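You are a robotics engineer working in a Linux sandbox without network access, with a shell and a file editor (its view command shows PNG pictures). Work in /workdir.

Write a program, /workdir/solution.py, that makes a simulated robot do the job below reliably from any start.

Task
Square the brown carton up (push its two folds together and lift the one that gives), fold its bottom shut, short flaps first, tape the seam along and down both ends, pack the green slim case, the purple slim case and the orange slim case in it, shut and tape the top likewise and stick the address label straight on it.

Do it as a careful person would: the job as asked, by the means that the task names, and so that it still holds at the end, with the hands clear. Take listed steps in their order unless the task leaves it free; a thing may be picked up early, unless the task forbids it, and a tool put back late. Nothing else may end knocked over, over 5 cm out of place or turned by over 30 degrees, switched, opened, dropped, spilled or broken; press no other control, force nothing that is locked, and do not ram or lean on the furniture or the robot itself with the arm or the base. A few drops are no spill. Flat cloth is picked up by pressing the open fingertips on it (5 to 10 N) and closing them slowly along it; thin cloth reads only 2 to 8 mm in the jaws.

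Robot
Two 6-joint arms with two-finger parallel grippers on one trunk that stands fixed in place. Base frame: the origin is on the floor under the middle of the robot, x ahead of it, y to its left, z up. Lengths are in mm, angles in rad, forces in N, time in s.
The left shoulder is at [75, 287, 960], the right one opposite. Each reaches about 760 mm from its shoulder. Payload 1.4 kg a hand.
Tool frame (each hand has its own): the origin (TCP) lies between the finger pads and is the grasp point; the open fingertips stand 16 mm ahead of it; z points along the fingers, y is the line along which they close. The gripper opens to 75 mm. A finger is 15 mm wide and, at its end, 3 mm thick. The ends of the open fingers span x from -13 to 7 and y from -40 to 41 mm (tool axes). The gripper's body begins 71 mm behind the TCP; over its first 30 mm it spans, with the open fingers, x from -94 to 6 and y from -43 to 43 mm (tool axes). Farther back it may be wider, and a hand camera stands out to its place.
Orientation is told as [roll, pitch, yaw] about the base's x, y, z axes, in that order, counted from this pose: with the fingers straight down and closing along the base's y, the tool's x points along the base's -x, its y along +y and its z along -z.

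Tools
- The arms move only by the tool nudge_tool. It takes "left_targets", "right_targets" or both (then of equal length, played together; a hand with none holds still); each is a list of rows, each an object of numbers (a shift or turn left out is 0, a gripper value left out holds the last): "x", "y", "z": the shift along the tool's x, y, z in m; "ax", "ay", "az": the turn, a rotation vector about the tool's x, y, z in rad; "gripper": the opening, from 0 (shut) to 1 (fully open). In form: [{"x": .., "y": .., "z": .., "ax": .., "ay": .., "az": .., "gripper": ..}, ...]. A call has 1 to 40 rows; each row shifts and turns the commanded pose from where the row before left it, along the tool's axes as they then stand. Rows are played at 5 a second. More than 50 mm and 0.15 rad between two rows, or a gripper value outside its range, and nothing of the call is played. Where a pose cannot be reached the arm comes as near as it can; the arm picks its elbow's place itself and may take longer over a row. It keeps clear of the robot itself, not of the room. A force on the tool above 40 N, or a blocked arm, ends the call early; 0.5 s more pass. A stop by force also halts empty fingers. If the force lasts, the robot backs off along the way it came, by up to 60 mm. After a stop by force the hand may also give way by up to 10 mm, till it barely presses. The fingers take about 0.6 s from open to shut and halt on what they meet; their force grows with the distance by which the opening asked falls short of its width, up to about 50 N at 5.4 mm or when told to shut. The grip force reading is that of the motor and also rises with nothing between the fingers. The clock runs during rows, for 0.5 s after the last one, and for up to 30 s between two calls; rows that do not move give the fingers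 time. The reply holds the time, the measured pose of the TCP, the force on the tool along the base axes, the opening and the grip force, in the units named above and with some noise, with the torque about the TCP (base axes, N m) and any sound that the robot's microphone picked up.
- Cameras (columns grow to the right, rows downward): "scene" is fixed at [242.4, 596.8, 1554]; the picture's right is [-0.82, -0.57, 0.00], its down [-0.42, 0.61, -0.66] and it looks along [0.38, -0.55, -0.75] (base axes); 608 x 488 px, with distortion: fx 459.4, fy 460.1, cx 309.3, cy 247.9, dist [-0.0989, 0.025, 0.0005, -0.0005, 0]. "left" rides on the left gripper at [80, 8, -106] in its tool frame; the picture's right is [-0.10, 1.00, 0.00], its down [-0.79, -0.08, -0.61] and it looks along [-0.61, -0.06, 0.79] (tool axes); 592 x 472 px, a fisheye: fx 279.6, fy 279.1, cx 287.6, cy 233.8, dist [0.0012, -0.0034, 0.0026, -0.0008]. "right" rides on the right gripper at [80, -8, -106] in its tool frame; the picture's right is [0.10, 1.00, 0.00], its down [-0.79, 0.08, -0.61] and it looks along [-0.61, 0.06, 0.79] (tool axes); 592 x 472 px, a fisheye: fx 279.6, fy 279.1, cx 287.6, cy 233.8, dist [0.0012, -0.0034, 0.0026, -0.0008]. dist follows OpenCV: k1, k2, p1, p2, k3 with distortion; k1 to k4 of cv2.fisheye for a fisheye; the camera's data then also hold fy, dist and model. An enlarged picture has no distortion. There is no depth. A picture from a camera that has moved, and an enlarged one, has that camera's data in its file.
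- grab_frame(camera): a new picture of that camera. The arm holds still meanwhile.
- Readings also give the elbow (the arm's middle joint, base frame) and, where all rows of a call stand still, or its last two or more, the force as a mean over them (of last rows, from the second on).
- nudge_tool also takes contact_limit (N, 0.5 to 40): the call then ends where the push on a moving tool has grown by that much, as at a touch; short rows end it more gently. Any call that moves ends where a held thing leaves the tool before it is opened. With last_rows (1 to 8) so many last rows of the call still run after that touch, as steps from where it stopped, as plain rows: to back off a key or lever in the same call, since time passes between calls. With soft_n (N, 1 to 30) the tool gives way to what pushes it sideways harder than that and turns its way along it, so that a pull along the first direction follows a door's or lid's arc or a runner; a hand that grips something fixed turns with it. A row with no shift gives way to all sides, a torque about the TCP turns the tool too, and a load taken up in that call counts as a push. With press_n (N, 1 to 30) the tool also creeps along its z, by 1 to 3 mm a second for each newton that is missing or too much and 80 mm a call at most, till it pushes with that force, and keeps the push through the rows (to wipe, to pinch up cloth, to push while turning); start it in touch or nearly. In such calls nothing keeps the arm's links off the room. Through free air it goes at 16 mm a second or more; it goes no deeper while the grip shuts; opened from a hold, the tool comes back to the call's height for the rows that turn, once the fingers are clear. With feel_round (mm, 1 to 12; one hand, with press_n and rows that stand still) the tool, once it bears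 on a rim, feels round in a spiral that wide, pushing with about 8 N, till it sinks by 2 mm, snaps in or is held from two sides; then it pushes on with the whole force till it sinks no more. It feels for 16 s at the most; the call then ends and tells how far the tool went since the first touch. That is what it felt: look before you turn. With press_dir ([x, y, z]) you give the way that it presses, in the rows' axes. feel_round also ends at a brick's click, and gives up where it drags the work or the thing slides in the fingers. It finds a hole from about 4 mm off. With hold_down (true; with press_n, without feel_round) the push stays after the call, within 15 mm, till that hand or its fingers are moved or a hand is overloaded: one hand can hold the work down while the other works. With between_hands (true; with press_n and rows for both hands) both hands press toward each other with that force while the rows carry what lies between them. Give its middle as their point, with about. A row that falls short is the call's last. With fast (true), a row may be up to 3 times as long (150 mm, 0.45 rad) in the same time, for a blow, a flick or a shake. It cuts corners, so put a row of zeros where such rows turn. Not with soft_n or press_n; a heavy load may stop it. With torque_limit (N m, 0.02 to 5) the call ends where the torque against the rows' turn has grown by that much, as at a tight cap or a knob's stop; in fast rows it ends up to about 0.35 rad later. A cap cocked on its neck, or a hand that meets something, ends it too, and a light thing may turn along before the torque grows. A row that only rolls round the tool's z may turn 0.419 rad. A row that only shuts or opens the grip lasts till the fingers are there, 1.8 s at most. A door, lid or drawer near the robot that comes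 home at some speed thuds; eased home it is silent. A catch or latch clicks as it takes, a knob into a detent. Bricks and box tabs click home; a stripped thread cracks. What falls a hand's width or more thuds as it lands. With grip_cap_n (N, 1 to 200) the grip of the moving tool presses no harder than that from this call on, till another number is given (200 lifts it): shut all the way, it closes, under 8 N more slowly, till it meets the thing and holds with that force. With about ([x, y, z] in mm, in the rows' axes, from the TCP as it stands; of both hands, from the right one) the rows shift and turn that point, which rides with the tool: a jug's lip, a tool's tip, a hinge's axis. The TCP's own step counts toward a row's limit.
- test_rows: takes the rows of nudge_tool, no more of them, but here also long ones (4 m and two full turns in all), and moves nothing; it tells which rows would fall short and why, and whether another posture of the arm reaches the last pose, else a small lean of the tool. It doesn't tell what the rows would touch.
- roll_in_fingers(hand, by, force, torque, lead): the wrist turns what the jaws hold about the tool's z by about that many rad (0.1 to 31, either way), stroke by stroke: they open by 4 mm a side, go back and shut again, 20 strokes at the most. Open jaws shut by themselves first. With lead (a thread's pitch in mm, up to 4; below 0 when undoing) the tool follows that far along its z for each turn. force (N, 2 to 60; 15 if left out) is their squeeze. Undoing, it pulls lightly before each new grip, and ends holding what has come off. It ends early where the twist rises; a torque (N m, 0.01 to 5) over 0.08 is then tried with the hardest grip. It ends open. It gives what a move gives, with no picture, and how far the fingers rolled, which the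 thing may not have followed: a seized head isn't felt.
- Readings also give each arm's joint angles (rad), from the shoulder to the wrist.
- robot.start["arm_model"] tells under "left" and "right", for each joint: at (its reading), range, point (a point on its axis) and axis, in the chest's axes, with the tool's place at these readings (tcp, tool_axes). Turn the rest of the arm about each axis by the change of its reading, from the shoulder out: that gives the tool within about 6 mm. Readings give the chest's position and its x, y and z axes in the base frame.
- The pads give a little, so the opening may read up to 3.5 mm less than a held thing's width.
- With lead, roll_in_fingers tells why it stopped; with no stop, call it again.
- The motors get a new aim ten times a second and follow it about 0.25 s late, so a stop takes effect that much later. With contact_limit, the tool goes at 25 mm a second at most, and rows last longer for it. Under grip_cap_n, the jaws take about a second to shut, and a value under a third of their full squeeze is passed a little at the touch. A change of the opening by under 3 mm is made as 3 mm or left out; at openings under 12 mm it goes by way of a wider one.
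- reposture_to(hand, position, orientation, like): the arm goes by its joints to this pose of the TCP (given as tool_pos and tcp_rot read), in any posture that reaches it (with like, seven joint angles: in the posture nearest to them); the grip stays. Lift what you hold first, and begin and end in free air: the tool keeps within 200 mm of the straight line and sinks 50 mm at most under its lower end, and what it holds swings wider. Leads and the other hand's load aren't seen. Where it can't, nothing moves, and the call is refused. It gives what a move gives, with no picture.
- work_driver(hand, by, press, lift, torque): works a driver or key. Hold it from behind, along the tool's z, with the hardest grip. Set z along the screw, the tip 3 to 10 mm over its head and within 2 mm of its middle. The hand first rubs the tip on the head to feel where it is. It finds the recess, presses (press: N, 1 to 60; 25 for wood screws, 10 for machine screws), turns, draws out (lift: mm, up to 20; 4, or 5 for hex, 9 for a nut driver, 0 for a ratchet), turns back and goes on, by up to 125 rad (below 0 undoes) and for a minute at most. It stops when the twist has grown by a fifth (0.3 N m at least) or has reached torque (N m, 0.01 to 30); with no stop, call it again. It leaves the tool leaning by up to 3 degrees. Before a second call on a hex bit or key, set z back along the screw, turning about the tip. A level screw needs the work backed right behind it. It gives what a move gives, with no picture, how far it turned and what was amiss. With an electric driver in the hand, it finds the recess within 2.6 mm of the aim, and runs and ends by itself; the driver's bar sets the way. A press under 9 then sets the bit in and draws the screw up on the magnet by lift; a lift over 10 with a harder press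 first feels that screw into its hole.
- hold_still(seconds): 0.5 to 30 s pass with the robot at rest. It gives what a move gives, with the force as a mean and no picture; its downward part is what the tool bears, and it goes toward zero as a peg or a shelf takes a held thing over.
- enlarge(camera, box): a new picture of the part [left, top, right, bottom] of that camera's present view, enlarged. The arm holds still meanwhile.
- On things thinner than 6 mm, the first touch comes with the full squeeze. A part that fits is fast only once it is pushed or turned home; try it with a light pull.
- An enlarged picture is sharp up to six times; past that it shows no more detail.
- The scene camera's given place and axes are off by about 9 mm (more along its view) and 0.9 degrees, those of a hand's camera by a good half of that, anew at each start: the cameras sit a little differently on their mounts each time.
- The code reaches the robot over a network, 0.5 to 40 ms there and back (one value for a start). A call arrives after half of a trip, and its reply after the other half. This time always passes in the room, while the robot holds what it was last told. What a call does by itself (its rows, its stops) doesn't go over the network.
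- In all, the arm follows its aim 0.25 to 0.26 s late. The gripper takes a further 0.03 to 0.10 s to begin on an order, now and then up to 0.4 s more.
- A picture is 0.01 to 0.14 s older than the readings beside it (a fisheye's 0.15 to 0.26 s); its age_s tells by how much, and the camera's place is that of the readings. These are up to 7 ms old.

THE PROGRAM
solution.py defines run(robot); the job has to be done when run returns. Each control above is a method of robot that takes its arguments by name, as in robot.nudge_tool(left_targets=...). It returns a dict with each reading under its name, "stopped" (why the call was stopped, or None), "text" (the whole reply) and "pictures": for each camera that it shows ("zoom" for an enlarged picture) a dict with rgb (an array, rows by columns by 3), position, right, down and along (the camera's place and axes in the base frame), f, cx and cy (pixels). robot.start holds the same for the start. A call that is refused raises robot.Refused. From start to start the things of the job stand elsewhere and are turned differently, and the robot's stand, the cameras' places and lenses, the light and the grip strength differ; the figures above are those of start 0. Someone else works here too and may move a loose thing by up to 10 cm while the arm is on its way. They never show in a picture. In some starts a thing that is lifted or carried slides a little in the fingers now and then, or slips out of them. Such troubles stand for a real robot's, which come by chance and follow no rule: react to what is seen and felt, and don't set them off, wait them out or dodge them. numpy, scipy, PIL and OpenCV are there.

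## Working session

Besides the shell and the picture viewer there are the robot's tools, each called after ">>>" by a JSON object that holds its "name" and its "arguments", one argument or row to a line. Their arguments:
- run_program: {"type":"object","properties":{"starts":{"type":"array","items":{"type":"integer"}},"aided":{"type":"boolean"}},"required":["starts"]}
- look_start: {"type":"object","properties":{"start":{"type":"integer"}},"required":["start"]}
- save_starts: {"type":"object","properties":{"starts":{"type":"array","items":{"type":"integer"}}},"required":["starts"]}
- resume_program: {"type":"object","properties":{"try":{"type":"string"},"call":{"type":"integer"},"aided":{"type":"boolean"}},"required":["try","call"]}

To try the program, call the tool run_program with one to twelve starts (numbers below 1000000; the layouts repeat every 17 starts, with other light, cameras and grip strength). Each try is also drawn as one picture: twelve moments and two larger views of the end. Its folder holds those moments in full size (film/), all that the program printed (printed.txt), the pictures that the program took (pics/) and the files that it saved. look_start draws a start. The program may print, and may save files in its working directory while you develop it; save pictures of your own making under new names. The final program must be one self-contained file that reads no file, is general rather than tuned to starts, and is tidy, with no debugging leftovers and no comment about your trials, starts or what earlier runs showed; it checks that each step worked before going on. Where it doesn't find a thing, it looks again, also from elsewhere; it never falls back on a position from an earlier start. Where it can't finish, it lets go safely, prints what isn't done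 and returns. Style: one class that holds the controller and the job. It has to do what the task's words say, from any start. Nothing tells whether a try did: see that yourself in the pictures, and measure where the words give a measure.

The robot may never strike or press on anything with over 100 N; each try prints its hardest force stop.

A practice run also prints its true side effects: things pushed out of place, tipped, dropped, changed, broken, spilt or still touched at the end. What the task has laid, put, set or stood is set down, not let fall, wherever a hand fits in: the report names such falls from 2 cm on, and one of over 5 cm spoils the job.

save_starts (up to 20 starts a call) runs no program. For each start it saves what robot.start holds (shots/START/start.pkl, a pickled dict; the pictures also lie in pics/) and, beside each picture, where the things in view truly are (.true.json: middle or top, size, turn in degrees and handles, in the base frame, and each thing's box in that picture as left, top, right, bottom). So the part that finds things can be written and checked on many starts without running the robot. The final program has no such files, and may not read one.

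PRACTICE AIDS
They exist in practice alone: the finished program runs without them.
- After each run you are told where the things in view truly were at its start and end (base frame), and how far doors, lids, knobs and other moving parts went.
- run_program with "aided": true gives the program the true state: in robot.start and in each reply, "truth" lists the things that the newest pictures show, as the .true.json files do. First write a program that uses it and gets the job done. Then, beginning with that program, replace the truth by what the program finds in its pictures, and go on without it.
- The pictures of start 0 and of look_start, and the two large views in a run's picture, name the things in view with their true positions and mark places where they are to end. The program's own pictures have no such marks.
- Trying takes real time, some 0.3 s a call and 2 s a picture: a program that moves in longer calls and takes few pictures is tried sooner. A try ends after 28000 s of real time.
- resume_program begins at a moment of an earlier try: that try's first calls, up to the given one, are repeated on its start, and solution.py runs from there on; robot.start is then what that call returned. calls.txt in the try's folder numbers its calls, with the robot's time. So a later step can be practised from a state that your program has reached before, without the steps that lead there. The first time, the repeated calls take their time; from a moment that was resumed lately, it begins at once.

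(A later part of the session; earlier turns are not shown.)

```bash
cd /workdir; cat src/0_geometry.py src/4_motion.py dev/h.py
```

```text
"""Sets up a flat carton, packs three cases into it, tapes it shut and labels it.

Lengths are in mm, forces in N, joint angles in rad and all other angles in degrees.
"""
from collections import namedtuple

import cv2
import numpy as np
from scipy.optimize import lsq_linear
from scipy.spatial.transform import Rotation

HANDS = ('left', 'right')
CAMERAS = HANDS + ('scene',)
SIDE = {'left': 1, 'right': -1}
X, Y, UP = np.eye(3)
ZERO = np.zeros(3)
FINGERS_DOWN = np.diag([-1., 1., -1.])
TABLE = 740.

# The arms: joint ranges, servo stiffness (N m/rad), and the lag that friction leaves when a joint moves up or down.
LOW = np.array([-2.583, -1.536, 0.45, -1.536, 0.035, -2.059])
HIGH = np.array([3.019, 2.059, 3.054, 1.536, 3.107, 2.059])
STIFFNESS = np.array([80., 80., 80., 10., 10., 10.])
FRICTION_UP = np.array([7.5, 16.5, 15., 15.5, 15.5, 15.5]) / 1000
FRICTION_DOWN = np.array([-5., -21., -18., -19., -15., -12.]) / 1000
# What the motors do not read: the links' give per N m of gravity and per rad of servo lag, and the first joint's play.
SAG = np.radians([0., .05, .03, .27, .63, 1.3])
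FLEX = np.array([.05, .05, .03, .11, .17, .2])
PLAY = np.array([.0022, 0., 0., 0., 0., 0.])
TIP = np.array([-1., 0., 16.])

# The tool point `at` is to be at p, with the tool's axes R, and to push with `force` there.
Aim = namedtuple('Aim', 'p R at force grip', defaults=(TIP, ZERO, None))


def vec(*values):
    return np.array(values, float)


def length(v):
    return float(np.sqrt(np.dot(v, v)))


def unit(v):
    return np.asarray(v, float) / length(v)


def cross(a, b):
    return vec(a[1] * b[2] - a[2] * b[1], a[2] * b[0] - a[0] * b[2], a[0] * b[1] - a[1] * b[0])


def cos(degrees):
    return np.cos(np.radians(degrees))


def sin(degrees):
    return np.sin(np.radians(degrees))


def heading(v):
    return float(np.degrees(np.arctan2(v[1], v[0])))


def matrix(rotation_vector):
    return cv2.Rodrigues(np.asarray(rotation_vector, float))[0]


def rotvec(R):
    return Rotation.from_matrix(R).as_rotvec()


def turn(axis, degrees):
    return matrix(unit(axis) * np.radians(degrees))


def leaned(x, top=ZERO):
    """Tool axes with the fingers down and x along `x`, then the wrist leaned toward `top` by its length in degrees."""
    x = unit(x)
    return matrix(np.radians(cross(UP, top))) @ np.column_stack([x, cross(-UP, x), -UP])


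def shifted(aim, by=ZERO, **changes):
    return aim._replace(**{'p': aim.p + by, 'grip': None, **changes})


def chain(hand, q):
    """The joints' places and axes, and the TCP with the tool's axes."""
    s = SIDE[hand]
    base = vec(60, 300 * s, 960)
    swing = matrix(UP * -s * q[0])
    upper, fore, wrist = (swing @ matrix(Y * angle) for angle in np.cumsum(q[1:4]))
    neck = wrist @ matrix(X * -s * (q[4] - np.pi / 2))
    tool = neck @ matrix(UP * -s * q[5])
    shoulder = base + 20 * swing[:, 0]
    elbow = shoulder + 264 * upper[:, 2]
    pitch = elbow + fore @ vec(-60, 0, 245)
    centre = pitch + 74 * wrist[:, 2]
    axes = [-s * UP, swing[:, 1], swing[:, 1], swing[:, 1], -s * wrist[:, 0], -s * neck[:, 2]]
    places = [base, shoulder, elbow, pitch, centre, centre]
    return np.array(places), np.array(axes), centre + tool @ vec(44, 0, 166.3), tool


def forward(hand, q):
    return chain(hand, q)[2:]


def jacobian(hand, q, at=ZERO):
    """Motion of the tool point `at` (m) and turn of the tool per rad of each joint."""
    places, axes, p, R = chain(hand, q)
    return np.vstack([np.cross(axes, (p + R @ at - places) / 1000).T, axes.T])


def inverse(hand, p, R):
    s = SIDE[hand]
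    centre = p - R @ vec(44, 0, 166.3) - vec(60, 300 * s, 960)
    yaw = np.arctan2(centre[1], centre[0])
    M = matrix(UP * -yaw) @ R
    pitch = (np.arctan2(M[0, 2], M[2, 2]) + .5) % (2 * np.pi) - .5
    side = -np.arcsin(np.clip(M[1, 2], -1, 1))
    N = matrix(X * -side) @ matrix(Y * -pitch) @ M
    out, high = np.hypot(*centre[:2]) - 20 - 74 * np.sin(pitch), centre[2] - 74 * np.cos(pitch)
    fore = np.hypot(60, 245)
    bend = np.arccos(np.clip((out ** 2 + high ** 2 - 264 ** 2 - fore ** 2) / (2 * 264 * fore), -1, 1))
    q2 = np.arctan2(out, high) - np.arctan2(fore * np.sin(bend), 264 + fore * np.cos(bend))
    q3 = bend + np.arctan2(60, 245)
    return vec(-s * yaw, q2, q3, pitch - q2 - q3, np.pi / 2 - s * side, -s * np.arctan2(N[1, 0], N[0, 0]))


def gravity(hand, q):
    """The torque of the arm's own weight on each joint."""
    places, axes, p, R = chain(hand, q)
    centres = np.vstack([(places[1:4] + places[2:5]) / 2, places[4], p + R @ vec(-35, 0, -95)])
    weights = np.triu(np.tile(9.81 * vec(1.2, 1., .4, .4, .7), (6, 1)), -1)
    levers = (weights @ centres - weights.sum(1)[:, None] * places) / 1000
    return (np.cross(levers, -UP) * axes).sum(1)


def flex(hand, q, lag):
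    """How far the links stand from where the motors read them, their fixed offsets aside."""
    return SAG * gravity(hand, q) - FLEX * lag - PLAY * np.tanh(lag / .003)


class CartonJob:
    """The controller of both arms and the job that it does."""

    def __init__(self, robot):
        self.robot = robot
        self.reading = dict(robot.start)
        self.sounds = []
        self.errors = dict(zip(CAMERAS, np.zeros(SPREAD.shape)))
        self.greys, self.places, self.twists = {}, {}, {}
        self.table, self.work, self.room, self.gun_home, self.roller_at = TABLE, None, None, None, ROLLER
        self.load = {hand: (0., ZERO) for hand in HANDS}
        self.sent, self.lead, self.aim, self.wanted = {}, {}, {}, {}
        self.stand_still()

    @staticmethod
    def require(condition, trouble):
        if not condition:
            raise RuntimeError(trouble)

    # ---- Moving the arms ----

    def call(self, control, **arguments):
        try:
            reply = getattr(self.robot, control)(**arguments)
        except self.robot.Refused as refusal:
            raise RuntimeError(f'{control} was refused: {refusal}') from None
        self.reading.update({name: value for name, value in reply.items() if name != 'pictures'})
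        self.sounds += [line for line in reply['text'].split('\n') if line.startswith('heard')]
        return reply

    def motors(self, hand):
        return np.delete(self.reading[hand + '_joint angles'], 2)

    def joints(self, hand):
        """The joints' true angles."""
        q = self.motors(hand)
        return q + self.errors[hand][:6] + flex(hand, q, self.sent[hand] - q)

    def point(self, hand, at=None):
        p, R = forward(hand, self.joints(hand))
        return p + R @ (self.aim[hand].at if at is None else at)

    def opening(self, hand):
        return self.reading[hand + '_grip_width']

    def stand_still(self):
        """Takes the arms' present places as their aims, as the robot does after a stop."""
        for hand in HANDS:
            self.sent[hand], self.lead[hand] = self.motors(hand), np.zeros(6)
            self.aim_here(hand)

    def aim_here(self, hand, force=ZERO):
        self.wanted[hand] = self.joints(hand)
        p, R = forward(hand, self.wanted[hand])
        self.aim[hand] = Aim(p + R @ TIP, R, TIP, force)

    def lag_for(self, hand, q, aim):
        """The servo lag that bears the hand's load and makes the aim's force."""
        weight, centre = self.load[hand]
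        torque = jacobian(hand, q, aim.at)[:3].T @ aim.force + weight * jacobian(hand, q, centre)[2]
        return torque / STIFFNESS

    def joint_range(self, hand):
        return LOW + self.errors[hand][:6] + .04, HIGH + self.errors[hand][:6] - .04

    def slack(self, hand, aim):
        """How far (rad) an aim keeps inside the joints' ranges."""
        q = inverse(hand, aim.p - aim.R @ aim.at, aim.R)
        low, high = self.joint_range(hand)
        return min((q - low).min(), (high - q).min())

    def roomiest(self, hand, aims, enough=.15):
        """The first aim with enough slack, or else the one with the most."""
        return max(aims, key=lambda aim: min(self.slack(hand, aim), enough))

    def solve(self, hand, aim, near):
        """True joint angles for an aim. Where the joints run out, the tool's axes give way before its point does."""
        q = inverse(hand, aim.p - aim.R @ aim.at, aim.R)
        low, high = self.joint_range(hand)
        if (q > low).all() and (q < high).all():
            return q
        q, weights = np.clip(near, low, high), vec(1, 1, 1, .03, .03, .03)
        for _ in range(30):
            p, R = forward(hand, q)
            miss = np.r_[(aim.p - p - R @ aim.at) / 1000, rotvec(aim.R @ R.T)] * weights
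            system = np.vstack([jacobian(hand, q, aim.at) * weights[:, None], .01 * np.eye(6)])
            bounds = np.maximum(low - q, -.2), np.minimum(high - q, .2)
            step = lsq_linear(system, np.r_[miss, np.zeros(6)], bounds, 'bvls').x
            q = q + step
            if abs(step).max() < 5e-4:
                break
        return q

    def command_for(self, hand, q, aim):
        """Motor angles that bring the joints to q against friction, load and the aim's force."""
        self.lead[hand] = np.clip(self.lead[hand] + 12 * (q - self.wanted[hand]), np.minimum(FRICTION_DOWN, self.lead[hand]),
                                  np.maximum(FRICTION_UP, self.lead[hand]))
        self.wanted[hand] = q
        lag = self.lead[hand] + self.lag_for(hand, q, aim)
        return np.clip(q - self.errors[hand][:6] - flex(hand, q, lag) + lag, LOW + .003, HIGH - .003)

    def leg(self, ends, step, swing, by_joints):
        """The motor angles of each hand on its way to its next aim."""
        starts, count = {}, 1
        for hand, end in ends.items():
            old, q = self.aim[hand], self.wanted[hand]
            start = Aim(old.p + old.R @ (end.at - old.at), old.R, end.at, old.force)
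            spin = rotvec(start.R.T @ end.R)
            travel = self.solve(hand, end, np.clip(inverse(hand, end.p - end.R @ end.at, end.R), LOW, HIGH)) - q if by_joints else 0
            starts[hand] = start, spin, q, travel
            count = max(count, length(end.p - start.p) / step, length(end.force - start.force) / 4,
                        np.degrees(max(length(spin), np.abs(travel).max())) / swing)
        count = int(np.ceil(count - 1e-6))
        for share in np.arange(1, count + 1) / count:
            row = {}
            for hand, (start, spin, q, travel) in starts.items():
                end = self.aim[hand] = ends[hand]
                aim = Aim(start.p + share * (end.p - start.p), start.R @ matrix(share * spin), end.at,
                          start.force + share * (end.force - start.force))
                q = q + share * travel if by_joints else self.solve(hand, aim, self.wanted[hand])
                row[hand] = self.command_for(hand, q, aim), end.grip
            yield row

    def rows_to(self, targets):
        """Rows for nudge_tool that lead to these motor angles, each within the tool's limits."""
        count = 1
        while True:
            rows = {hand: [] for hand in targets}
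            for hand, (q, grip) in targets.items():
                poses = [forward(hand, angles) for angles in np.linspace(self.sent[hand], q, count + 1)]
                for (p0, R0), (p1, R1) in zip(poses, poses[1:]):
                    rows[hand].append(np.r_[R0.T @ (p1 - p0) / 1000, rotvec(R0.T @ R1)].round(9))
            if all(length(row[:3]) < .049 and length(row[3:]) < .148 for hand in rows for row in rows[hand]):
                break
            count += 1
        for hand, (q, grip) in targets.items():
            self.sent[hand] = q
            opening = {} if grip is None else {'gripper': float(np.clip(grip / 75, 0, 1))}
            rows[hand] = [dict(zip(('x', 'y', 'z', 'ax', 'ay', 'az'), row.tolist()), **opening) for row in rows[hand]]
        return rows

    def move(self, left=None, right=None, step=25, swing=6, rest=1, by_joints=False, **options):
        """Takes each hand through its aim or list of aims, `step` mm and `swing` degrees a row at most."""
        ways = {hand: [way] if isinstance(way, Aim) else list(way) for hand, way in zip(HANDS, (left, right)) if way}
        rows = {hand: [] for hand in ways}
        for i in range(max(map(len, ways.values()))):
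            for targets in self.leg({hand: way[min(i, len(way) - 1)] for hand, way in ways.items()}, step, swing, by_joints):
                for hand, more in self.rows_to(targets).items():
                    rows[hand] += more
        rows = {hand: rows[hand] + [{'x': 0.}] * rest for hand in rows}
        for first in range(0, len(next(iter(rows.values()))), 40):
            reply = self.call('nudge_tool', **{hand + '_targets': rows[hand][first:first + 40] for hand in rows}, **options)
            if reply['stopped']:
                self.stand_still()
                raise RuntimeError(f"the arms were stopped: {reply['stopped']}")
            if 'out of reach' in reply['text']:
                self.regain_command(ways)
                self.require(all(length(self.point(hand, way[-1].at) - way[-1].p) < 20 for hand, way in ways.items()),
                             'an arm could not reach its place')
                return

    def regain_command(self, hands):
        """After rows fell short, orders the arms to where they stand, so that their command is known again."""
        for hand in hands:
            self.call('reposture_to', hand=hand, position=list(self.reading[hand + '_tool_pos']),
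                      orientation=list(self.reading[hand + '_tcp_rot']))
            self.sent[hand], self.lead[hand] = self.motors(hand), np.zeros(6)
            self.aim_here(hand)

    def go(self, hand, *aims, **options):
        self.move(**{hand: aims}, **options)

    def together(self, *stages, **options):
        """Moves through stages that each hold an aim for both hands."""
        self.move(**{hand: [stage[hand] for stage in stages] for hand in stages[0]}, **options)

    def grip(self, hands, opening, cap=200):
        self.move(**{hand: shifted(self.aim[hand], grip=opening) for hand in hands}, rest=5, grip_cap_n=cap)

    def settle(self, *hands, within=1.2):
        """Corrects what friction has left of the way to the aims."""
        for _ in range(4):
            off = [hand for hand in hands if length(self.point(hand) - self.aim[hand].p) > within]
            if not off:
                return
            for hand in off:
                miss = self.wanted[hand] - self.joints(hand)
                lead = self.lead[hand] + miss
                fresh = (miss * lead <= 0) | (abs(lead) < .006)
                lead = np.where(fresh, .7 * np.where(miss > 0, FRICTION_UP, FRICTION_DOWN), lead)
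                lead = np.where(abs(miss) < .002, self.lead[hand], lead)
                self.lead[hand] = np.clip(lead, 2.2 * FRICTION_DOWN, 2.2 * FRICTION_UP)
            self.move(**{hand: shifted(self.aim[hand]) for hand in off})

    def push(self, hand):
        """The force at the aim's point that the arm exerts beyond friction and load."""
        q, aim = self.motors(hand), self.aim[hand]
        lag = self.sent[hand] - q - self.lead[hand] - self.lag_for(hand, q, aim._replace(force=ZERO))
        J = jacobian(hand, q, aim.at)[:3]
        return np.linalg.solve(J @ (J.T / STIFFNESS[:, None]), J @ lag)

    def touch(self, aims, way, force, search=24):
        """Moves each hand on from its aim along `way` till it is held back, and presses there with `force`."""
        going = dict(aims)
        for depth in range(4, search + 1, 5):
            self.move(**{hand: shifted(aim, way * depth) for hand, aim in going.items()}, step=8)
            going = {hand: aim for hand, aim in going.items() if (self.aim[hand].p - self.point(hand)) @ way < 3.5}
            if not going:
                break
        self.require(not going, 'a hand did not meet what it reached for')
        self.move(**{hand: shifted(aim, way * ((self.point(hand) - aim.p) @ way), force=aim.force + way * force)
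                     for hand, aim in aims.items()})

    def posture(self, hand, degrees, grip=0):
        return Aim(*forward(hand, np.radians(degrees)), ZERO, grip=grip)

    def park(self, *hands, grip=0):
        self.move(**{hand: self.posture(hand, SURVEY[hand][0], grip) for hand in hands}, by_joints=True)

    # ---- Calibration ----

    def look(self, camera):
        """A new picture with the camera's true place and axes."""
        shot = dict(self.call('grab_frame', camera=camera)['pictures'][camera], camera=camera, table=self.greys.get(camera))
        shot['arms'] = {hand: (self.joints(hand), self.opening(hand)) for hand in HANDS}
        place, axes = shot['position'], np.column_stack([shot['right'], shot['down'], shot['along']])
        if camera in HANDS:
            p, R = self.reading[camera + '_tool_pos'], self.reading[camera + '_tcp_rot']
            R = Rotation.from_euler('xyz', R).as_matrix() @ FINGERS_DOWN
            place, axes = R.T @ (place - p), R.T @ axes
            shot['angles'] = self.joints(camera) - self.errors[camera][:6]
        shot['mount'] = place, Rotation.from_matrix(axes).as_matrix()
        return self.placed(shot, self.errors[camera])

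    @staticmethod
    def placed(shot, error):
        p, R = forward(shot['camera'], shot['angles'] + error[:6]) if 'angles' in shot else (ZERO, np.eye(3))
        place, axes = shot['mount']
        return dict(shot, place=p + R @ (place + error[6:9]), axes=R @ matrix(error[9:12]) @ axes, stretch=error[12])

    def survey(self):
        """Pictures of the room from many postures of both arms."""
        self.park(*HANDS)
        shots = [self.look('scene')]
        for hand in HANDS:
            for degrees in SURVEY[hand][1:]:
                self.go(hand, self.posture(hand, degrees), by_joints=True, step=45, swing=8, rest=2)
                shots.append(self.look(hand))
            self.park(hand)
        return shots

    def calibrate(self):
        """Fits the joint offsets and camera mounts so that all sightings of each landmark meet."""
        shots = self.survey()
        picture, landmark, ray = sightings(shots)
        camera = np.array([CAMERAS.index(shot['camera']) for shot in shots])
        angle = np.arccos(ray[:, 2]) + 1e-9
        free = np.flatnonzero(SPREAD)

        def errors(x):
            return np.bincount(free, x * SPREAD.flat[free], SPREAD.size).reshape(SPREAD.shape)

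        def misses(x, weights):
            error = errors(x)
            views = [self.placed(shot, error[c]) for shot, c in zip(shots, camera)]
            wide = angle * (1 + error[camera[picture], 12])
            local = np.column_stack([ray[:, :2] * (np.sin(wide) / np.sin(angle))[:, None], np.cos(wide)])
            directions = (np.array([view['axes'] for view in views])[picture] @ local[:, :, None])[:, :, 0]
            return ray_misses(np.array([view['place'] for view in views])[picture], directions, landmark, weights ** 2)

        def residuals(x, weights, scale):
            return np.r_[(misses(x, weights) * weights[:, None]).ravel() / (5 * scale), x]

        x, weights = np.zeros(len(free)), np.ones(len(ray))
        for scale in np.geomspace(.04, .002, 12):
            for _ in range(3):
                miss = np.linalg.norm(misses(x, weights), axis=1)
                weights = 1 / (1 + (miss / (2 * scale)) ** 2)
            now = residuals(x, weights, scale)
            J = np.array([residuals(x + 1e-3 * nudge, weights, scale) - now for nudge in np.eye(len(x))]).T * 1e3
            x = x - np.linalg.solve(J.T @ J, J.T @ now)
        self.require(np.median(miss) < .005, 'the cameras could not be calibrated')
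        self.errors = dict(zip(CAMERAS, errors(x)))
        for hand in HANDS:
            self.aim_here(hand)
        self.greys = {camera: table_colour(self.look(camera)) for camera in CAMERAS}
"""dev harness: logging, pictures, truth, checkpoints"""
import sys,os,pickle,copy,inspect,time,traceback
sys.path[:0]=['/workdir','/workdir/dev']
_src=''.join(open(f).read() for f in sorted(__import__('glob').glob('/workdir/src/[0-9]*.py')))
open('core_used.py','w').write(_src); sys.path.insert(0,os.getcwd()); sys.dont_write_bytecode=True
from core_used import *
np.set_printoptions(precision=1,suppress=True,linewidth=200)
def I(v): return str(np.round(np.asarray(v,float)).astype(int).tolist()).replace(' ','')
SKIP=('robot','lf','tf')
class Dev(CartonJob):
    def __init__(s,robot,resume=None):
        s.n=0; s.lf=open('log.txt','w'); s.tf=open('trace.txt','w'); s.truth={}; s.fresh={}
        CartonJob.__init__(s,robot); s.note(robot.start)
        if resume:
            t,c=resume; d=pickle.load(open(f'/workdir/runs/{t}/ck{c}.pk','rb')); s.__dict__.update(d); s.reading.update({k:v for k,v in robot.start.items() if k!='pictures'})
            for f in d.get('extra',{}): pass
    def note(s,r):
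        if r.get('truth') is not None:
            s.fresh={t['name']:t for t in r['truth']}; s.truth.update(s.fresh)
    def log(s,*a): print(*a,file=s.lf,flush=True); print('==',*a,file=s.tf,flush=True)
    def ck(s,tag=''):
        pickle.dump({k:v for k,v in s.__dict__.items() if k not in SKIP},open(f'ck{s.n}.pk','wb')); s.log('CK',s.n,tag,'t%.0f'%s.reading['clock'])
    def call(s,control,**k):
        r=CartonJob.call(s,control,**k); s.n+=1; s.note(r)
        for l in r['text'].split('\n'):
            if not l.startswith(('clock','stops so','left_','right_','chest','left joints','right joints')) and l.strip() and control!='grab_frame': (s.log if not l.startswith('heard') else lambda *a:print(*a,file=s.tf))('  #%d>>'%s.n,l[:170])
        return r
    def where(s):
        return '<'.join(f'{f.function}:{f.lineno}' for f in inspect.stack(0)[2:6] if f.function not in('go','together','move','grip','run','<module>','look','where'))[:60]
    def move(s,left=None,right=None,**k):
        try: CartonJob.move(s,left,right,**k)
        finally:
            for h,w in zip(HANDS,(left,right)):
                if w:
                    a=s.aim[h]; R=forward(h,s.joints(h))[1]
                    print(f"#{s.n} t{s.reading['clock']:.0f} {s.where()} {h[0]} p{I(s.point(h))} e{I(s.point(h)-a.p)} r{I(np.degrees(rotvec(R@a.R.T)))} F{I(s.push(h))} g{s.opening(h):.0f} m{s.slack(h,a):.2f}",file=s.tf,flush=True)
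    def look(s,camera,name=None):
        shot=CartonJob.look(s,camera); nm=f'p{s.n:03d}_{name or camera}'
        if not getattr(s,'nopics',0):
            cv2.imwrite(nm+'.png',shot['rgb'][:,:,::-1]); pickle.dump(dict(shot,truth=s.fresh,where=s.where()),open(nm+'.pkl','wb'))
        return shot
    def T(s,name=''): return s.truth[('brown carton '+name).strip()]
    def flaps(s,end='bottom'): return ' '.join('%s%.0f'%(n[0],s.truth.get(f'brown carton {n} {end} flap',{'now':-99})['now']) for n in('left','right','front','back'))+' sq%.0f'%s.T('left wall')['now']
    def spot(s,name,shots,near=None):
        p=CartonJob.spot(s,name,shots,near); tn={'flat carton':'brown carton','tape gun':'red tape gun'}.get(name,name.replace(' case',' slim case')); t=s.truth.get(tn); o=''
        if t and p is not None:
            c=vec(*t['centre']); yaw=t['yaw']
            if name=='flat carton': c=c+turn(UP,yaw)@vec(85,0,0)
            if name=='tape gun': c=c+turn(UP,yaw)@vec(-91,-16,0)
            if name in('flat carton','address label'): yaw+=90
            o='d'+I([*(p[:2]-c[:2]),(p[3]-yaw+90)%180-90])
        print('spot',name,None if p is None else I(p),o,'q%.2f'%QL[-1],file=s.tf if p is not None else s.lf,flush=True); return p
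    def follow(s,shape,guess,steps,*a,**k):
        p=CartonJob.follow(s,shape,guess,steps,*a,**k); print('follow',shape.__name__,None if p is None else I(p),'q%.2f l%.3f'%(QL[-1],LL[-1]),s.tru(),file=s.tf if p is not None else s.lf,flush=True); return p
    def tru(s):
        try:
            f,k,l,r=(vec(*s.T(n)['centre']) for n in('','back wall','left wall','right wall')); c=(f+k+l+r)/4; v=f-k; v*=np.sign(v[1])
            return 'TRUE '+I([*c,heading(v)-90])+' B '+s.flaps()+' T '+s.flaps('top')[:-5]
        except KeyError: return 'TRUE ?'
import core_used as _C
QL=[0];LL=[0]; _fit,_lo=_C.fit,_C.leftover
def _f(*a,**k):
    r=_fit(*a,**k); QL.append(r[1]); return r
def _l(*a,**k):
    r=_lo(*a,**k); LL.append(r); return r
_C.fit,_C.leftover=_f,_l
def steps(s,*names):
    for n in names:
        getattr(s,n)(); s.ck(n+' '+s.tru())
def go(robot,fn,resume=None,cls=Dev):
    s=cls(robot,resume)
    try: fn(s)
    except Exception as e: s.log('EXC',repr(e),[f'{f.name}:{f.lineno}' for f in traceback.extract_tb(e.__traceback__)[1:]]); print('EXC',repr(e)[:150])
def auto(robot,plan,redo=0,cls=Dev):
    """plan: list of step names or callables; a resumed run goes on after the step of its checkpoint"""
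    import glob
    res=None
    if robot.start['clock']>1:
        c=[]
        for f in sorted(glob.glob('/workdir/runs/*/ck*.pk'))[::-1][:400]:
            try: d=pickle.load(open(f,'rb')); r=d['reading']
            except Exception: continue
            c.append((abs(r['clock']-robot.start['clock'])/10+sum(length(vec(*r[h+'_tool_pos'])-robot.start[h+'_tool_pos']) for h in HANDS),len(c),f,d['n']))
        e,_,f,n=min(c); res=f.split('/')[-2],n
    def main(s):
        if res: s.log('resumed',res,'%.2f'%e)
        k=getattr(s,'stage',2 if res else 0)-redo*bool(res)
        for i,st in list(enumerate(plan))[k:]:
            s.nopics=st=='calibrate'
            if isinstance(st,str): n,*a=st.split(':'); getattr(s,n)(*a)
            else: st(s)
            s.stage=i+1; s.ck((st if isinstance(st,str) else st.__name__)+' '+s.tru())
    go(robot,main,res,cls)
def _fo(s,hand,flap,a,b,_f=CartonJob.fold_on):
    try: _f(s,hand,flap,a,b)
    finally:
        if s.truth: s.note(s.call('grab_frame',camera='scene')); print('   ',flap,b,'tw',s.twists[flap],s.tru(),file=s.tf)
Dev.fold_on=_fo
def _ro(s,aim,n,f,_f=CartonJob.roll):
    k=len(s.sounds); _f(s,aim,n,f); c,u,v=s.box(); B=np.c_[u,v,UP]
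    print('    roll',I((s.point('left')-c-52.5*UP)@B),I(s.push('left')@B),I((s.point('right')-c-52.5*UP)@B),[x[7:] for x in s.sounds[k:]],file=s.tf)
Dev.roll=_ro
def inhand(s):
    if not s.truth: return
    s.looks(('scene','left')); t=s.fresh.get('red tape gun')
    if t:
        p,R=forward('left',s.joints('left')); s.log('gun centre',I((vec(*t['centre'])-p)@R),'(45,-16,0) handle',[I((vec(*h)-p)@R) for h in t.get('handles',[])],'(-46,0,0) w',s.opening('left'))
def unfold(s,shot,name):
    m,u,v=s.box(); top=m+52.5*UP; o=[]
    for c,a,hl in((top-113.5*u-50*UP,UP,50),(top,u,114),(top+113.5*u-50*UP,-UP,50)):
        g=plane(c,a,v,hl,88,1); o.append(np.dstack([sample(shot,shot['rgb'][:,:,k].astype(np.float32),g) for k in(2,1,0)]))
    cv2.imwrite(name+'.png',np.hstack(o).astype(np.uint8))
def chk(s):
    s.find_carton((90,90,90,90)); m,u,v=s.box(); top=m+52.5*UP
    unfold(s,s.look('scene'),'u0')
    a=Aim(top+135*u+100*v+20*UP,leaned(u+.5*v,10*v)); s.go('left',shifted(a,60*UP),by_joints=True); s.go('left',a,rest=2); unfold(s,s.look('left'),'u1'); s.retreat('left'); s.park('left')
    a=Aim(top-125*u-100*v+20*UP,leaned(-u-.5*v,-10*v)); s.go('right',shifted(a,60*UP),by_joints=True); s.go('right',a,rest=2); unfold(s,s.look('right'),'u2'); s.retreat('right'); s.park('right')
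```

```bash
cd /workdir; cat src/5_find.py src/6_open.py src/7_close.py
```

```text
    # ---- Finding things ----

    def looks(self, cameras=CAMERAS):
        return [self.look(camera) for camera in cameras]

    def spot(self, name, shots, near=None):
        """Place and heading of a thing on the table, or None if these pictures do not show it."""
        kind, shape, size, height, radius = THINGS[name]
        if 'carton' in self.places:
            shots = [dict(shot, screens=standing_shape(*self.places['carton'])) for shot in shots]
        centre, reach = (vec(500, 100, 0), 560) if near is None else (vec(*near[:2], 0), radius + 110)
        guess = sweep(shots, kind, size, centre + UP * (self.table + height), reach) - (0, 0, height, 0)
        fits = [fit(shots, kind, shape, guess + (0, 0, 0, flip), (6, 6, 2, 3), radius)
                for flip in ((0, 180) if shape is gun_shape else (0,))]
        place, quality = max(fits, key=lambda found: found[1])
        return place if quality > .5 and abs(place[2] - self.table) < 25 else None

    def find(self, name, shots=None, free=HANDS):
        """Where a thing lies now; the free hands look from elsewhere if it does not show."""
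        place = self.spot(name, shots or self.looks(), self.places.get(name))
        for degrees in LOOKOUTS:
            if place is None:
                self.retreat(*free)
                self.move(**{hand: self.posture(hand, degrees, None) for hand in free}, by_joints=True, rest=2)
                place = self.spot(name, self.looks())
        self.require(place is not None, f'the {name} was not found')
        self.places[name] = place
        return place

    def retreat(self, *hands, height=260):
        """Lifts these hands straight up till they pass over all that stands on the table."""
        for hand in hands:
            self.aim_here(hand)
        low = {hand: self.table + height - self.point(hand)[2] for hand in hands}
        if any(rise > 0 for rise in low.values()):
            self.move(**{hand: shifted(self.aim[hand], UP * rise) for hand, rise in low.items() if rise > 0})

    def come_to(self, find, hover):
        """Takes the hands to hover(place) and looks again, till the thing is still where they went."""
        place = find()
        for _ in range(4):
            self.move(**hover(place), by_joints=True, rest=2)
            earlier, place = place, find()
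            if length(place[:2] - earlier[:2]) < 15:
                return place
        raise RuntimeError('a thing kept moving')

    def follow(self, shape, guess, steps, cameras=CAMERAS):
        """The values of the carton's shape near those expected, or None if the pictures show no such shape."""
        shots = self.looks(cameras)
        values, quality = fit(shots, 'card', shape, guess, steps, 290)
        return values if quality > .85 and leftover(shots, shape(*values)) < .06 else None

    # ---- Squaring the carton and standing it up ----

    def take_stock(self):
        """Finds all things, and chooses where between them the carton is worked on."""
        shots = self.looks()
        for name in THINGS:
            self.find(name, shots)
        self.table = self.places['flat carton'][2]
        self.gun_home = self.places['tape gun']
        outlines = {name: np.vstack(THINGS[name][1](*self.places[name])) for name in THINGS}
        right = np.vstack([outlines[name] for name in CASES]
                          + [lying(block((-57, 86), (-60, 60), (0,)), *self.places['address label'])])
        x = np.clip(min(points[:, 0].min() for points in outlines.values()) + 100, 385, 440)
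        y = np.clip((right[:, 1] + 157 - .7 * abs(right[:, 0] - x + 32)).max(), 65, 110)
        self.work = vec(x, y, 23 + .09 * (x - 385))
        self.room = right[right[:, 0] < 570, 1].max(initial=-130), outlines['tape gun'][:, 1].min() - 10

    @staticmethod
    def tilted(hand, across, tilt, pitch):
        """Fingers down and closing along `across`, the wrist leaned to the hand's own side and back."""
        ahead = cross(across, UP)
        return turn(across, -pitch) @ leaned(-ahead, across * SIDE[hand] * tilt)

    def drag_flat(self):
        """Slides the flat carton by two fingertips to where there is room at both of its folds."""
        right, left = self.room
        goal = vec(max(self.work[0], 440), min(right + 275, (right + left) / 2 + 10), self.table, 0)

        def tips(place, height=0., force=ZERO):
            middle, ahead, across = axes_of(place)
            middle[2] = self.table + 10 + height
            return {hand: Aim(middle + across * offset - ahead * 35, self.tilted(hand, across, 20, 18), force=force, grip=0)
                    for hand, offset in (('left', 160), ('right', -60))}

        for _ in range(4):
            place = self.find('flat carton')
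            if length(place[:2] - goal[:2]) < 14 and abs(place[3]) < 4:
                return
            place = self.come_to(lambda: self.find('flat carton'), lambda found: tips(found, 70))
            self.together(tips(place, 8))
            self.touch(tips(place), -UP, 6)
            starts = {hand: self.point(hand) - aim.p for hand, aim in tips(place).items()}
            path = [tips(place + share * (goal - place), force=-6 * UP) for share in (.33, .67, 1)]
            pull = {hand: path[-1][hand].p - aim.p for hand, aim in tips(place).items()}
            self.together(*({hand: shifted(aim, starts[hand], force=aim.force + 2.5 * pull[hand] / (length(pull[hand]) + 10))
                             for hand, aim in stage.items()} for stage in path), step=10)
            self.lift_off(*HANDS)
            self.places['flat carton'] = goal
            self.park(*HANDS)
        raise RuntimeError('the flat carton could not be slid into place')

    def lift_off(self, *hands, by=60 * UP):
        """Eases these hands' push where they are and lifts them."""
        eased = {hand: Aim(self.point(hand), self.aim[hand].R, self.aim[hand].at) for hand in hands}
        self.move(**{hand: [aim, shifted(aim, 12 * UP), shifted(aim, by)] for hand, aim in eased.items()}, step=15)

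    def square(self):
        """Pushes the two folds together, lifts the right one as it gives, and bends the creases past square."""
        gap = 19
        jig = vec(-1, gap / 2 + 2.2, 16)
        rest = (gap + 4.4) * sin(23)

        def at_folds(place, wide, height=0., squeeze=0., down=0.):
            middle, _, across = axes_of(place)
            middle[2] = self.table + height
            return {'left': Aim(middle + across * (196 + wide) + UP, self.tilted('left', across, 22, 0), TIP,
                                -across * squeeze - UP * down, 0),
                    'right': Aim(middle - across * (196 + wide) + UP * rest, self.tilted('right', across, 23, 0), jig,
                                 across * squeeze - UP * down, gap)}

        place = self.come_to(lambda: self.find('flat carton'), lambda found: at_folds(found, 12, 70))
        across = axes_of(place)[2]
        self.together(at_folds(place, 12, 10))
        self.settle(*HANDS, within=2.5)
        self.touch(at_folds(place, 12), -UP, 3)
        floor = {hand: self.point(hand)[2] - aim.p[2] for hand, aim in at_folds(place, 0).items()}
        self.together({hand: shifted(aim, UP * floor[hand]) for hand, aim in at_folds(place, -2, 0, 4, 3).items()}, step=5)
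        self.table += np.mean(list(floor.values()))
        left, right = self.point('left'), self.point('right')
        self.require(abs((left - right) @ across - 392) < 12, 'the fingertips missed the folds')
        for squeeze in (9, 16):
            self.move(**{hand: shifted(self.aim[hand], p=p, force=-SIDE[hand] * squeeze * across - 4 * UP)
                         for hand, p in zip(HANDS, (left, right))})
            self.require((self.point('left') - self.point('right')) @ across > 355, 'a fingertip slipped off its fold')
        crease = (left + right) / 2 - 25 * across
        crease[2] = right[2] - 6
        slide = np.clip(self.room[0] + 155, 75, 110) + 85 - crease[1]

        def opened(angle, rocked, squeeze, left_tilt, right_tilt, slid):
            """The folds of the carton opened by `angle` and rocked to the right about its lower crease."""
            origin = crease + across * slide * slid
            a = origin + 217 * (across * cos(rocked) + UP * sin(rocked))
            c = origin + 168 * (UP * sin(angle - rocked) - across * cos(angle - rocked))
            c[2] = max(c[2], right[2])
            force = unit(c - a) * squeeze
            pitches = range(0, 50, 5) if angle > 20 else (0,)
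            return {'left': self.roomiest('left', [Aim(a, self.tilted('left', across, left_tilt, pitch), TIP,
                                                       force - UP * (1 if rocked else 3)) for pitch in pitches]),
                    'right': self.roomiest('right', [Aim(c, self.tilted('right', across, right_tilt, pitch), jig,
                                                         -force - UP * (rocked > 0)) for pitch in pitches])}

        self.together(opened(8, 0, 16, 22, 23, 0), opened(15, 0, 15, 22, 28, 0), opened(25, 0, 12, 22, 35, 0), step=7)
        self.require(self.point('right')[2] > right[2] + 25 and min(length(self.push(hand)) for hand in HANDS) > 5,
                     'the fold did not rise')
        self.together(*(opened(*stage) for stage in ((40, 8, 8, 30, 42, .1), (60, 24, 6, 45, 50, .3), (90, 38, 4.5, 55, 55, .6),
                                                     (110, 45, 4, 60, 58, .8), (128, 50, 4, 62, 60, 1))), step=10)
        self.call('hold_still', seconds=22)
        self.together(opened(108, 46, 1.5, 60, 55, 1), opened(106, 75, 1.5, 52, 45, 1), opened(102, 100, 1, 45, 38, 1), step=10)
        left, right = (self.aim[hand]._replace(force=ZERO) for hand in HANDS)
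        self.move([shifted(left, 25 * (across + UP)), shifted(left, 130 * across + 30 * UP, R=self.tilted('left', across, 45, 25))],
                  [shifted(right, 5 * UP - 15 * across), shifted(right, 90 * UP - 50 * across)], step=12)
        self.park(*HANDS)
        self.places['tube'] = vec(*(crease + across * (slide - 85))[:2], self.table, place[3], 0, 0, 0, 0)
        self.require(abs(self.find_tube()[5]) < 14, 'the carton did not stay square')

    def find_tube(self):
        place = self.follow(tube_shape, self.places['tube'], (30, 30, 0, 5, 0, 5, 5, 5))
        self.require(place is not None, 'the carton does not lie open')
        self.places['tube'] = place
        return place

    def stand_up(self):
        """Takes the lying carton by the long flaps that face the robot and raises them in two strokes."""
        lower = self.places['tube'][4]
        middle = 52.3 if lower else 136.5

        def start(place):
            foot, ahead, across = axes_of(place)
            return vec(*(foot - 127 * ahead + 168 * sin(place[5]) * across)[:2], place[3])

        def ends(x, y, angle, raised, pitch, up=0., back=0., wide=0., grip=None):
            """Both hands at the long flaps' ends, the carton being raised from lying (0) to standing (90)."""
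            end, ahead, across = axes_of((x, y, self.table + up + (middle + 126) * sin(raised) + 168 * cos(raised), angle))
            end -= back * (ahead * cos(raised) - UP * sin(raised))
            return {hand: Aim(end + SIDE[hand] * across * (86 + wide - 76 * sin(bent) * (1 - raised / 90)),
                              leaned(-ahead, (pitch - 90) * ahead), ZERO, grip=grip)
                    for hand, bent in zip(HANDS, self.places['tube'][6:])}

        first = start(self.come_to(self.find_tube, lambda found: ends(*start(found), 0, 40, 45, 32, 44, 44)))
        last = vec(self.work[0] + 45, max(self.work[1], 60), 6)
        half = vec(first[0] + 27, first[1], first[2] / 2)
        self.together(ends(*first, 0, 31, back=31))
        self.settle(*HANDS, within=2.5)
        self.together(ends(*first, 0, 31), step=12)
        self.grip_flaps(*HANDS)
        self.together(*(ends(*(first + share * (half - first)), 37 * share, 31 + 35 * share, up)
                        for share, up in ((.33, 5), (.67, 8), (1, 0))), step=15)
        for hand in HANDS:
            self.grip([hand], 16)
            self.go(hand, ends(*half, 37, 8)[hand])
            self.grip_flaps(hand)
        self.together(*(ends(*(half + share * (last - half)), 37 + 53 * share, 8 + 51 * share, up)
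                        for share, up in ((.33, 10), (.67, 12), (1, 12), (1, -2))), step=15)
        self.grip(HANDS, 40)
        self.together(ends(*last, 90, 48, back=50))
        self.park(*HANDS)
        self.places['carton'] = vec(last[0] - 55, last[1] - 6, self.table + middle, last[2], lower, 0, 0, 0, 0)

    def grip_flaps(self, *hands):
        self.grip(hands, 0, 20)
        self.require(all(self.opening(hand) > 1 for hand in hands), 'a hand missed its flap')

    def carry(self):
        """Takes the standing carton by its long flaps to where it is worked on."""

        def ends(place, up=0., grip=None):
            middle, u, v = axes_of(place)
            tops = {hand: middle - 15 * u + SIDE[hand] * v * (86 - 74 * sin(bent)) + UP * (50.5 + 74 * cos(bent) + up)
                    for hand, bent in zip(HANDS, place[7:])}
            return {hand: Aim(top, leaned(-u, -35 * u), ZERO, grip=grip) for hand, top in tops.items()}

        for _ in range(3):
            place = self.find_carton()
            if length(place[:2] - self.work[:2]) < 14 and abs(place[3] - self.work[2]) < 4:
                return
            place = self.come_to(self.find_carton, lambda found: ends(found, 65, 44))
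            goal = np.r_[self.work[:2], place[2], self.work[2], place[4:]]
            self.together(ends(place, 35), ends(place), step=12)
            self.grip_flaps(*HANDS)
            self.together(ends(place, 10), *(ends(place + share * (goal - place), 10) for share in (.33, .67, 1)), step=12)
            self.settle(*HANDS, within=3)
            self.together(ends(goal, -1), step=6)
            self.grip(HANDS, 40)
            self.together(ends(goal, 60))
            self.park(*HANDS)
            self.places['carton'] = goal
        raise RuntimeError('the carton could not be set in its place')

    # ---- Folding the flaps shut ----

    def box(self):
        return axes_of(self.places['carton'])

    def find_carton(self, flaps=None, cameras=CAMERAS):
        """Follows the standing carton, whose upper flaps are expected at these angles."""
        guess = self.places['carton'].copy()
        if flaps is not None:
            guess[5:] = flaps
        place = self.follow(standing_shape, guess, (20, 20, 0, 4, 0, 0, 0, 4, 4), cameras)
        self.require(place is not None, 'the carton does not stand as it should')
        self.places['carton'] = place
        return place

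    @staticmethod
    def skid(way, rise, swing=0., roll=0.):
        """Tool axes with which the fingers' sloping edge climbs from their tips toward `way` by `rise`."""
        edge = unit(way * cos(rise) + UP * sin(rise) + cross(UP, way) * np.tan(np.radians(swing)))
        side = unit(cross(UP, edge))
        return turn(edge, roll) @ np.column_stack([edge, side, cross(edge, side)]) @ np.array([SKID, Y, cross(SKID, Y)])

    def on_flap(self, flap, angle, lift=None, twist=None):
        """The fingers' sloping edge presses on the edge of a flap folded by `angle`, or hovers over it by `lift`."""
        middle, u, v = self.box()
        inward, away, high = {'far': (-u, 108, 47), 'near': (u, 108, 47), 'left': (-v, 86, 50.5), 'right': (v, 86, 50.5)}[flap]
        angles, *columns = np.transpose(FOLDS[flap])
        offset, rise, swing, roll, reach, force = (np.interp(angle, angles, column) for column in columns)
        side, face = cross(UP, inward), UP * sin(angle) - inward * cos(angle)
        hinge = middle - inward * away + UP * high + side * offset
        R = self.skid(-v if flap == 'right' else inward, rise, swing + (self.twists[flap] if twist is None else twist), roll)
        tip = 86 * (UP * cos(angle) + inward * sin(angle)) + 2 * face - reach * R @ SKID
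        tip -= side * (tip @ side) / 2
        if flap != 'right':
            tip += face * max(0, 2 - tip @ face)
        return Aim(hinge + tip + UP * (lift or 0), R, HEEL, -UP * force * (lift is None), 0)

    def fold(self, hand, flap, end):
        """Comes down on a flap's edge and folds it to this angle."""
        self.twists[flap] = max((0, -4, 4, -8, 8, -12, -16), key=lambda twist: min(
            .15, *(self.slack(hand, self.on_flap(flap, angle, twist=twist)) for angle, *_ in FOLDS[flap])))
        self.go(hand, self.on_flap(flap, 0, 40), by_joints=True)
        self.go(hand, self.on_flap(flap, 0, 8))
        self.settle(hand, within=3)
        self.go(hand, self.on_flap(flap, 0, 0), self.on_flap(flap, 0), step=8)
        self.fold_on(hand, flap, 0, end)

    def fold_on(self, hand, flap, start, end):
        """Follows the flap's arc stage by stage, and presses harder wherever the flap stays behind."""
        extra = 0.
        for angle in np.linspace(start, end, (end - start) // 12 + 2):
            aim = self.on_flap(flap, angle)
            for _ in range(4):
                self.go(hand, shifted(aim, force=aim.force - extra * UP), step=8)
                behind = self.point(hand)[2] - aim.p[2]
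                extra = np.clip(extra + .25 * (behind - 5), 0, 8)
                if behind < 10:
                    break
            self.require(behind < 16, f'the {flap} flap did not fold')

    def shut_flaps(self):
        """Folds the short flaps and then the long ones; the right hand stays on the seam."""
        left, right = self.find_carton()[7:]
        self.fold('left', 'far', 110)
        self.call('hold_still', seconds=10)
        middle, u, v = self.box()
        self.go('left', *(self.on_flap('far', angle, 8) for angle in (95, 80, 60)),
                Aim(middle + 175 * UP + 40 * (v - u), leaned(v, 25 * v - 20 * u)))
        self.find_carton((62, 0, left, right))
        self.fold('left', 'near', 105)
        self.find_carton((105, 125, left, right), ('scene', 'right'))
        self.fold('right', 'right', 44)
        middle, u, v = self.box()
        self.go('left', shifted(self.on_flap('near', 105, 0), 125 * UP + 42 * v), step=12)
        self.park('left')
        self.find_carton((85, 85, left, 38), ('scene', 'left'))
        self.fold_on('right', 'right', 44, 88)
        self.go('right', self.on_flap('right', 60, 15), self.on_flap('right', 30, 30))
        self.find_carton((86, 88, left, 45))
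        self.fold('right', 'left', 90)
        self.find_carton((90, 90, 90, 85), ('scene', 'left'))
        self.hold_seam()

    def hold_seam(self):
        """Draws the right hand back till it only just spans the seam, while the left one pins the flap that it leaves."""
        middle, u, v = self.box()
        pin = Aim(middle - 60 * u + 28 * v + 52.5 * UP, leaned(u + v, 35 * v - 30 * u))
        self.go('left', shifted(pin, 60 * UP + 70 * v - 20 * u), by_joints=True)
        self.touch({'left': shifted(pin, 12 * UP)}, -UP, 10)
        seat = shifted(self.aim['right'], p=self.point('right'), force=-3 * UP)
        goal = middle + 12 * u + 20 * v + UP * (seat.p[2] - middle[2])
        self.go('right', seat, shifted(seat, p=goal, force=2.5 * unit(goal - seat.p) - 3 * UP), step=8)
        self.go('right', shifted(seat, p=np.r_[self.point('right')[:2], goal[2]], force=-11 * UP))
        self.lift_off('left', by=50 * UP + 90 * v - 30 * u)
        self.park('left')
        self.find_carton((90, 90, 90, 85), ('scene', 'left'))
```

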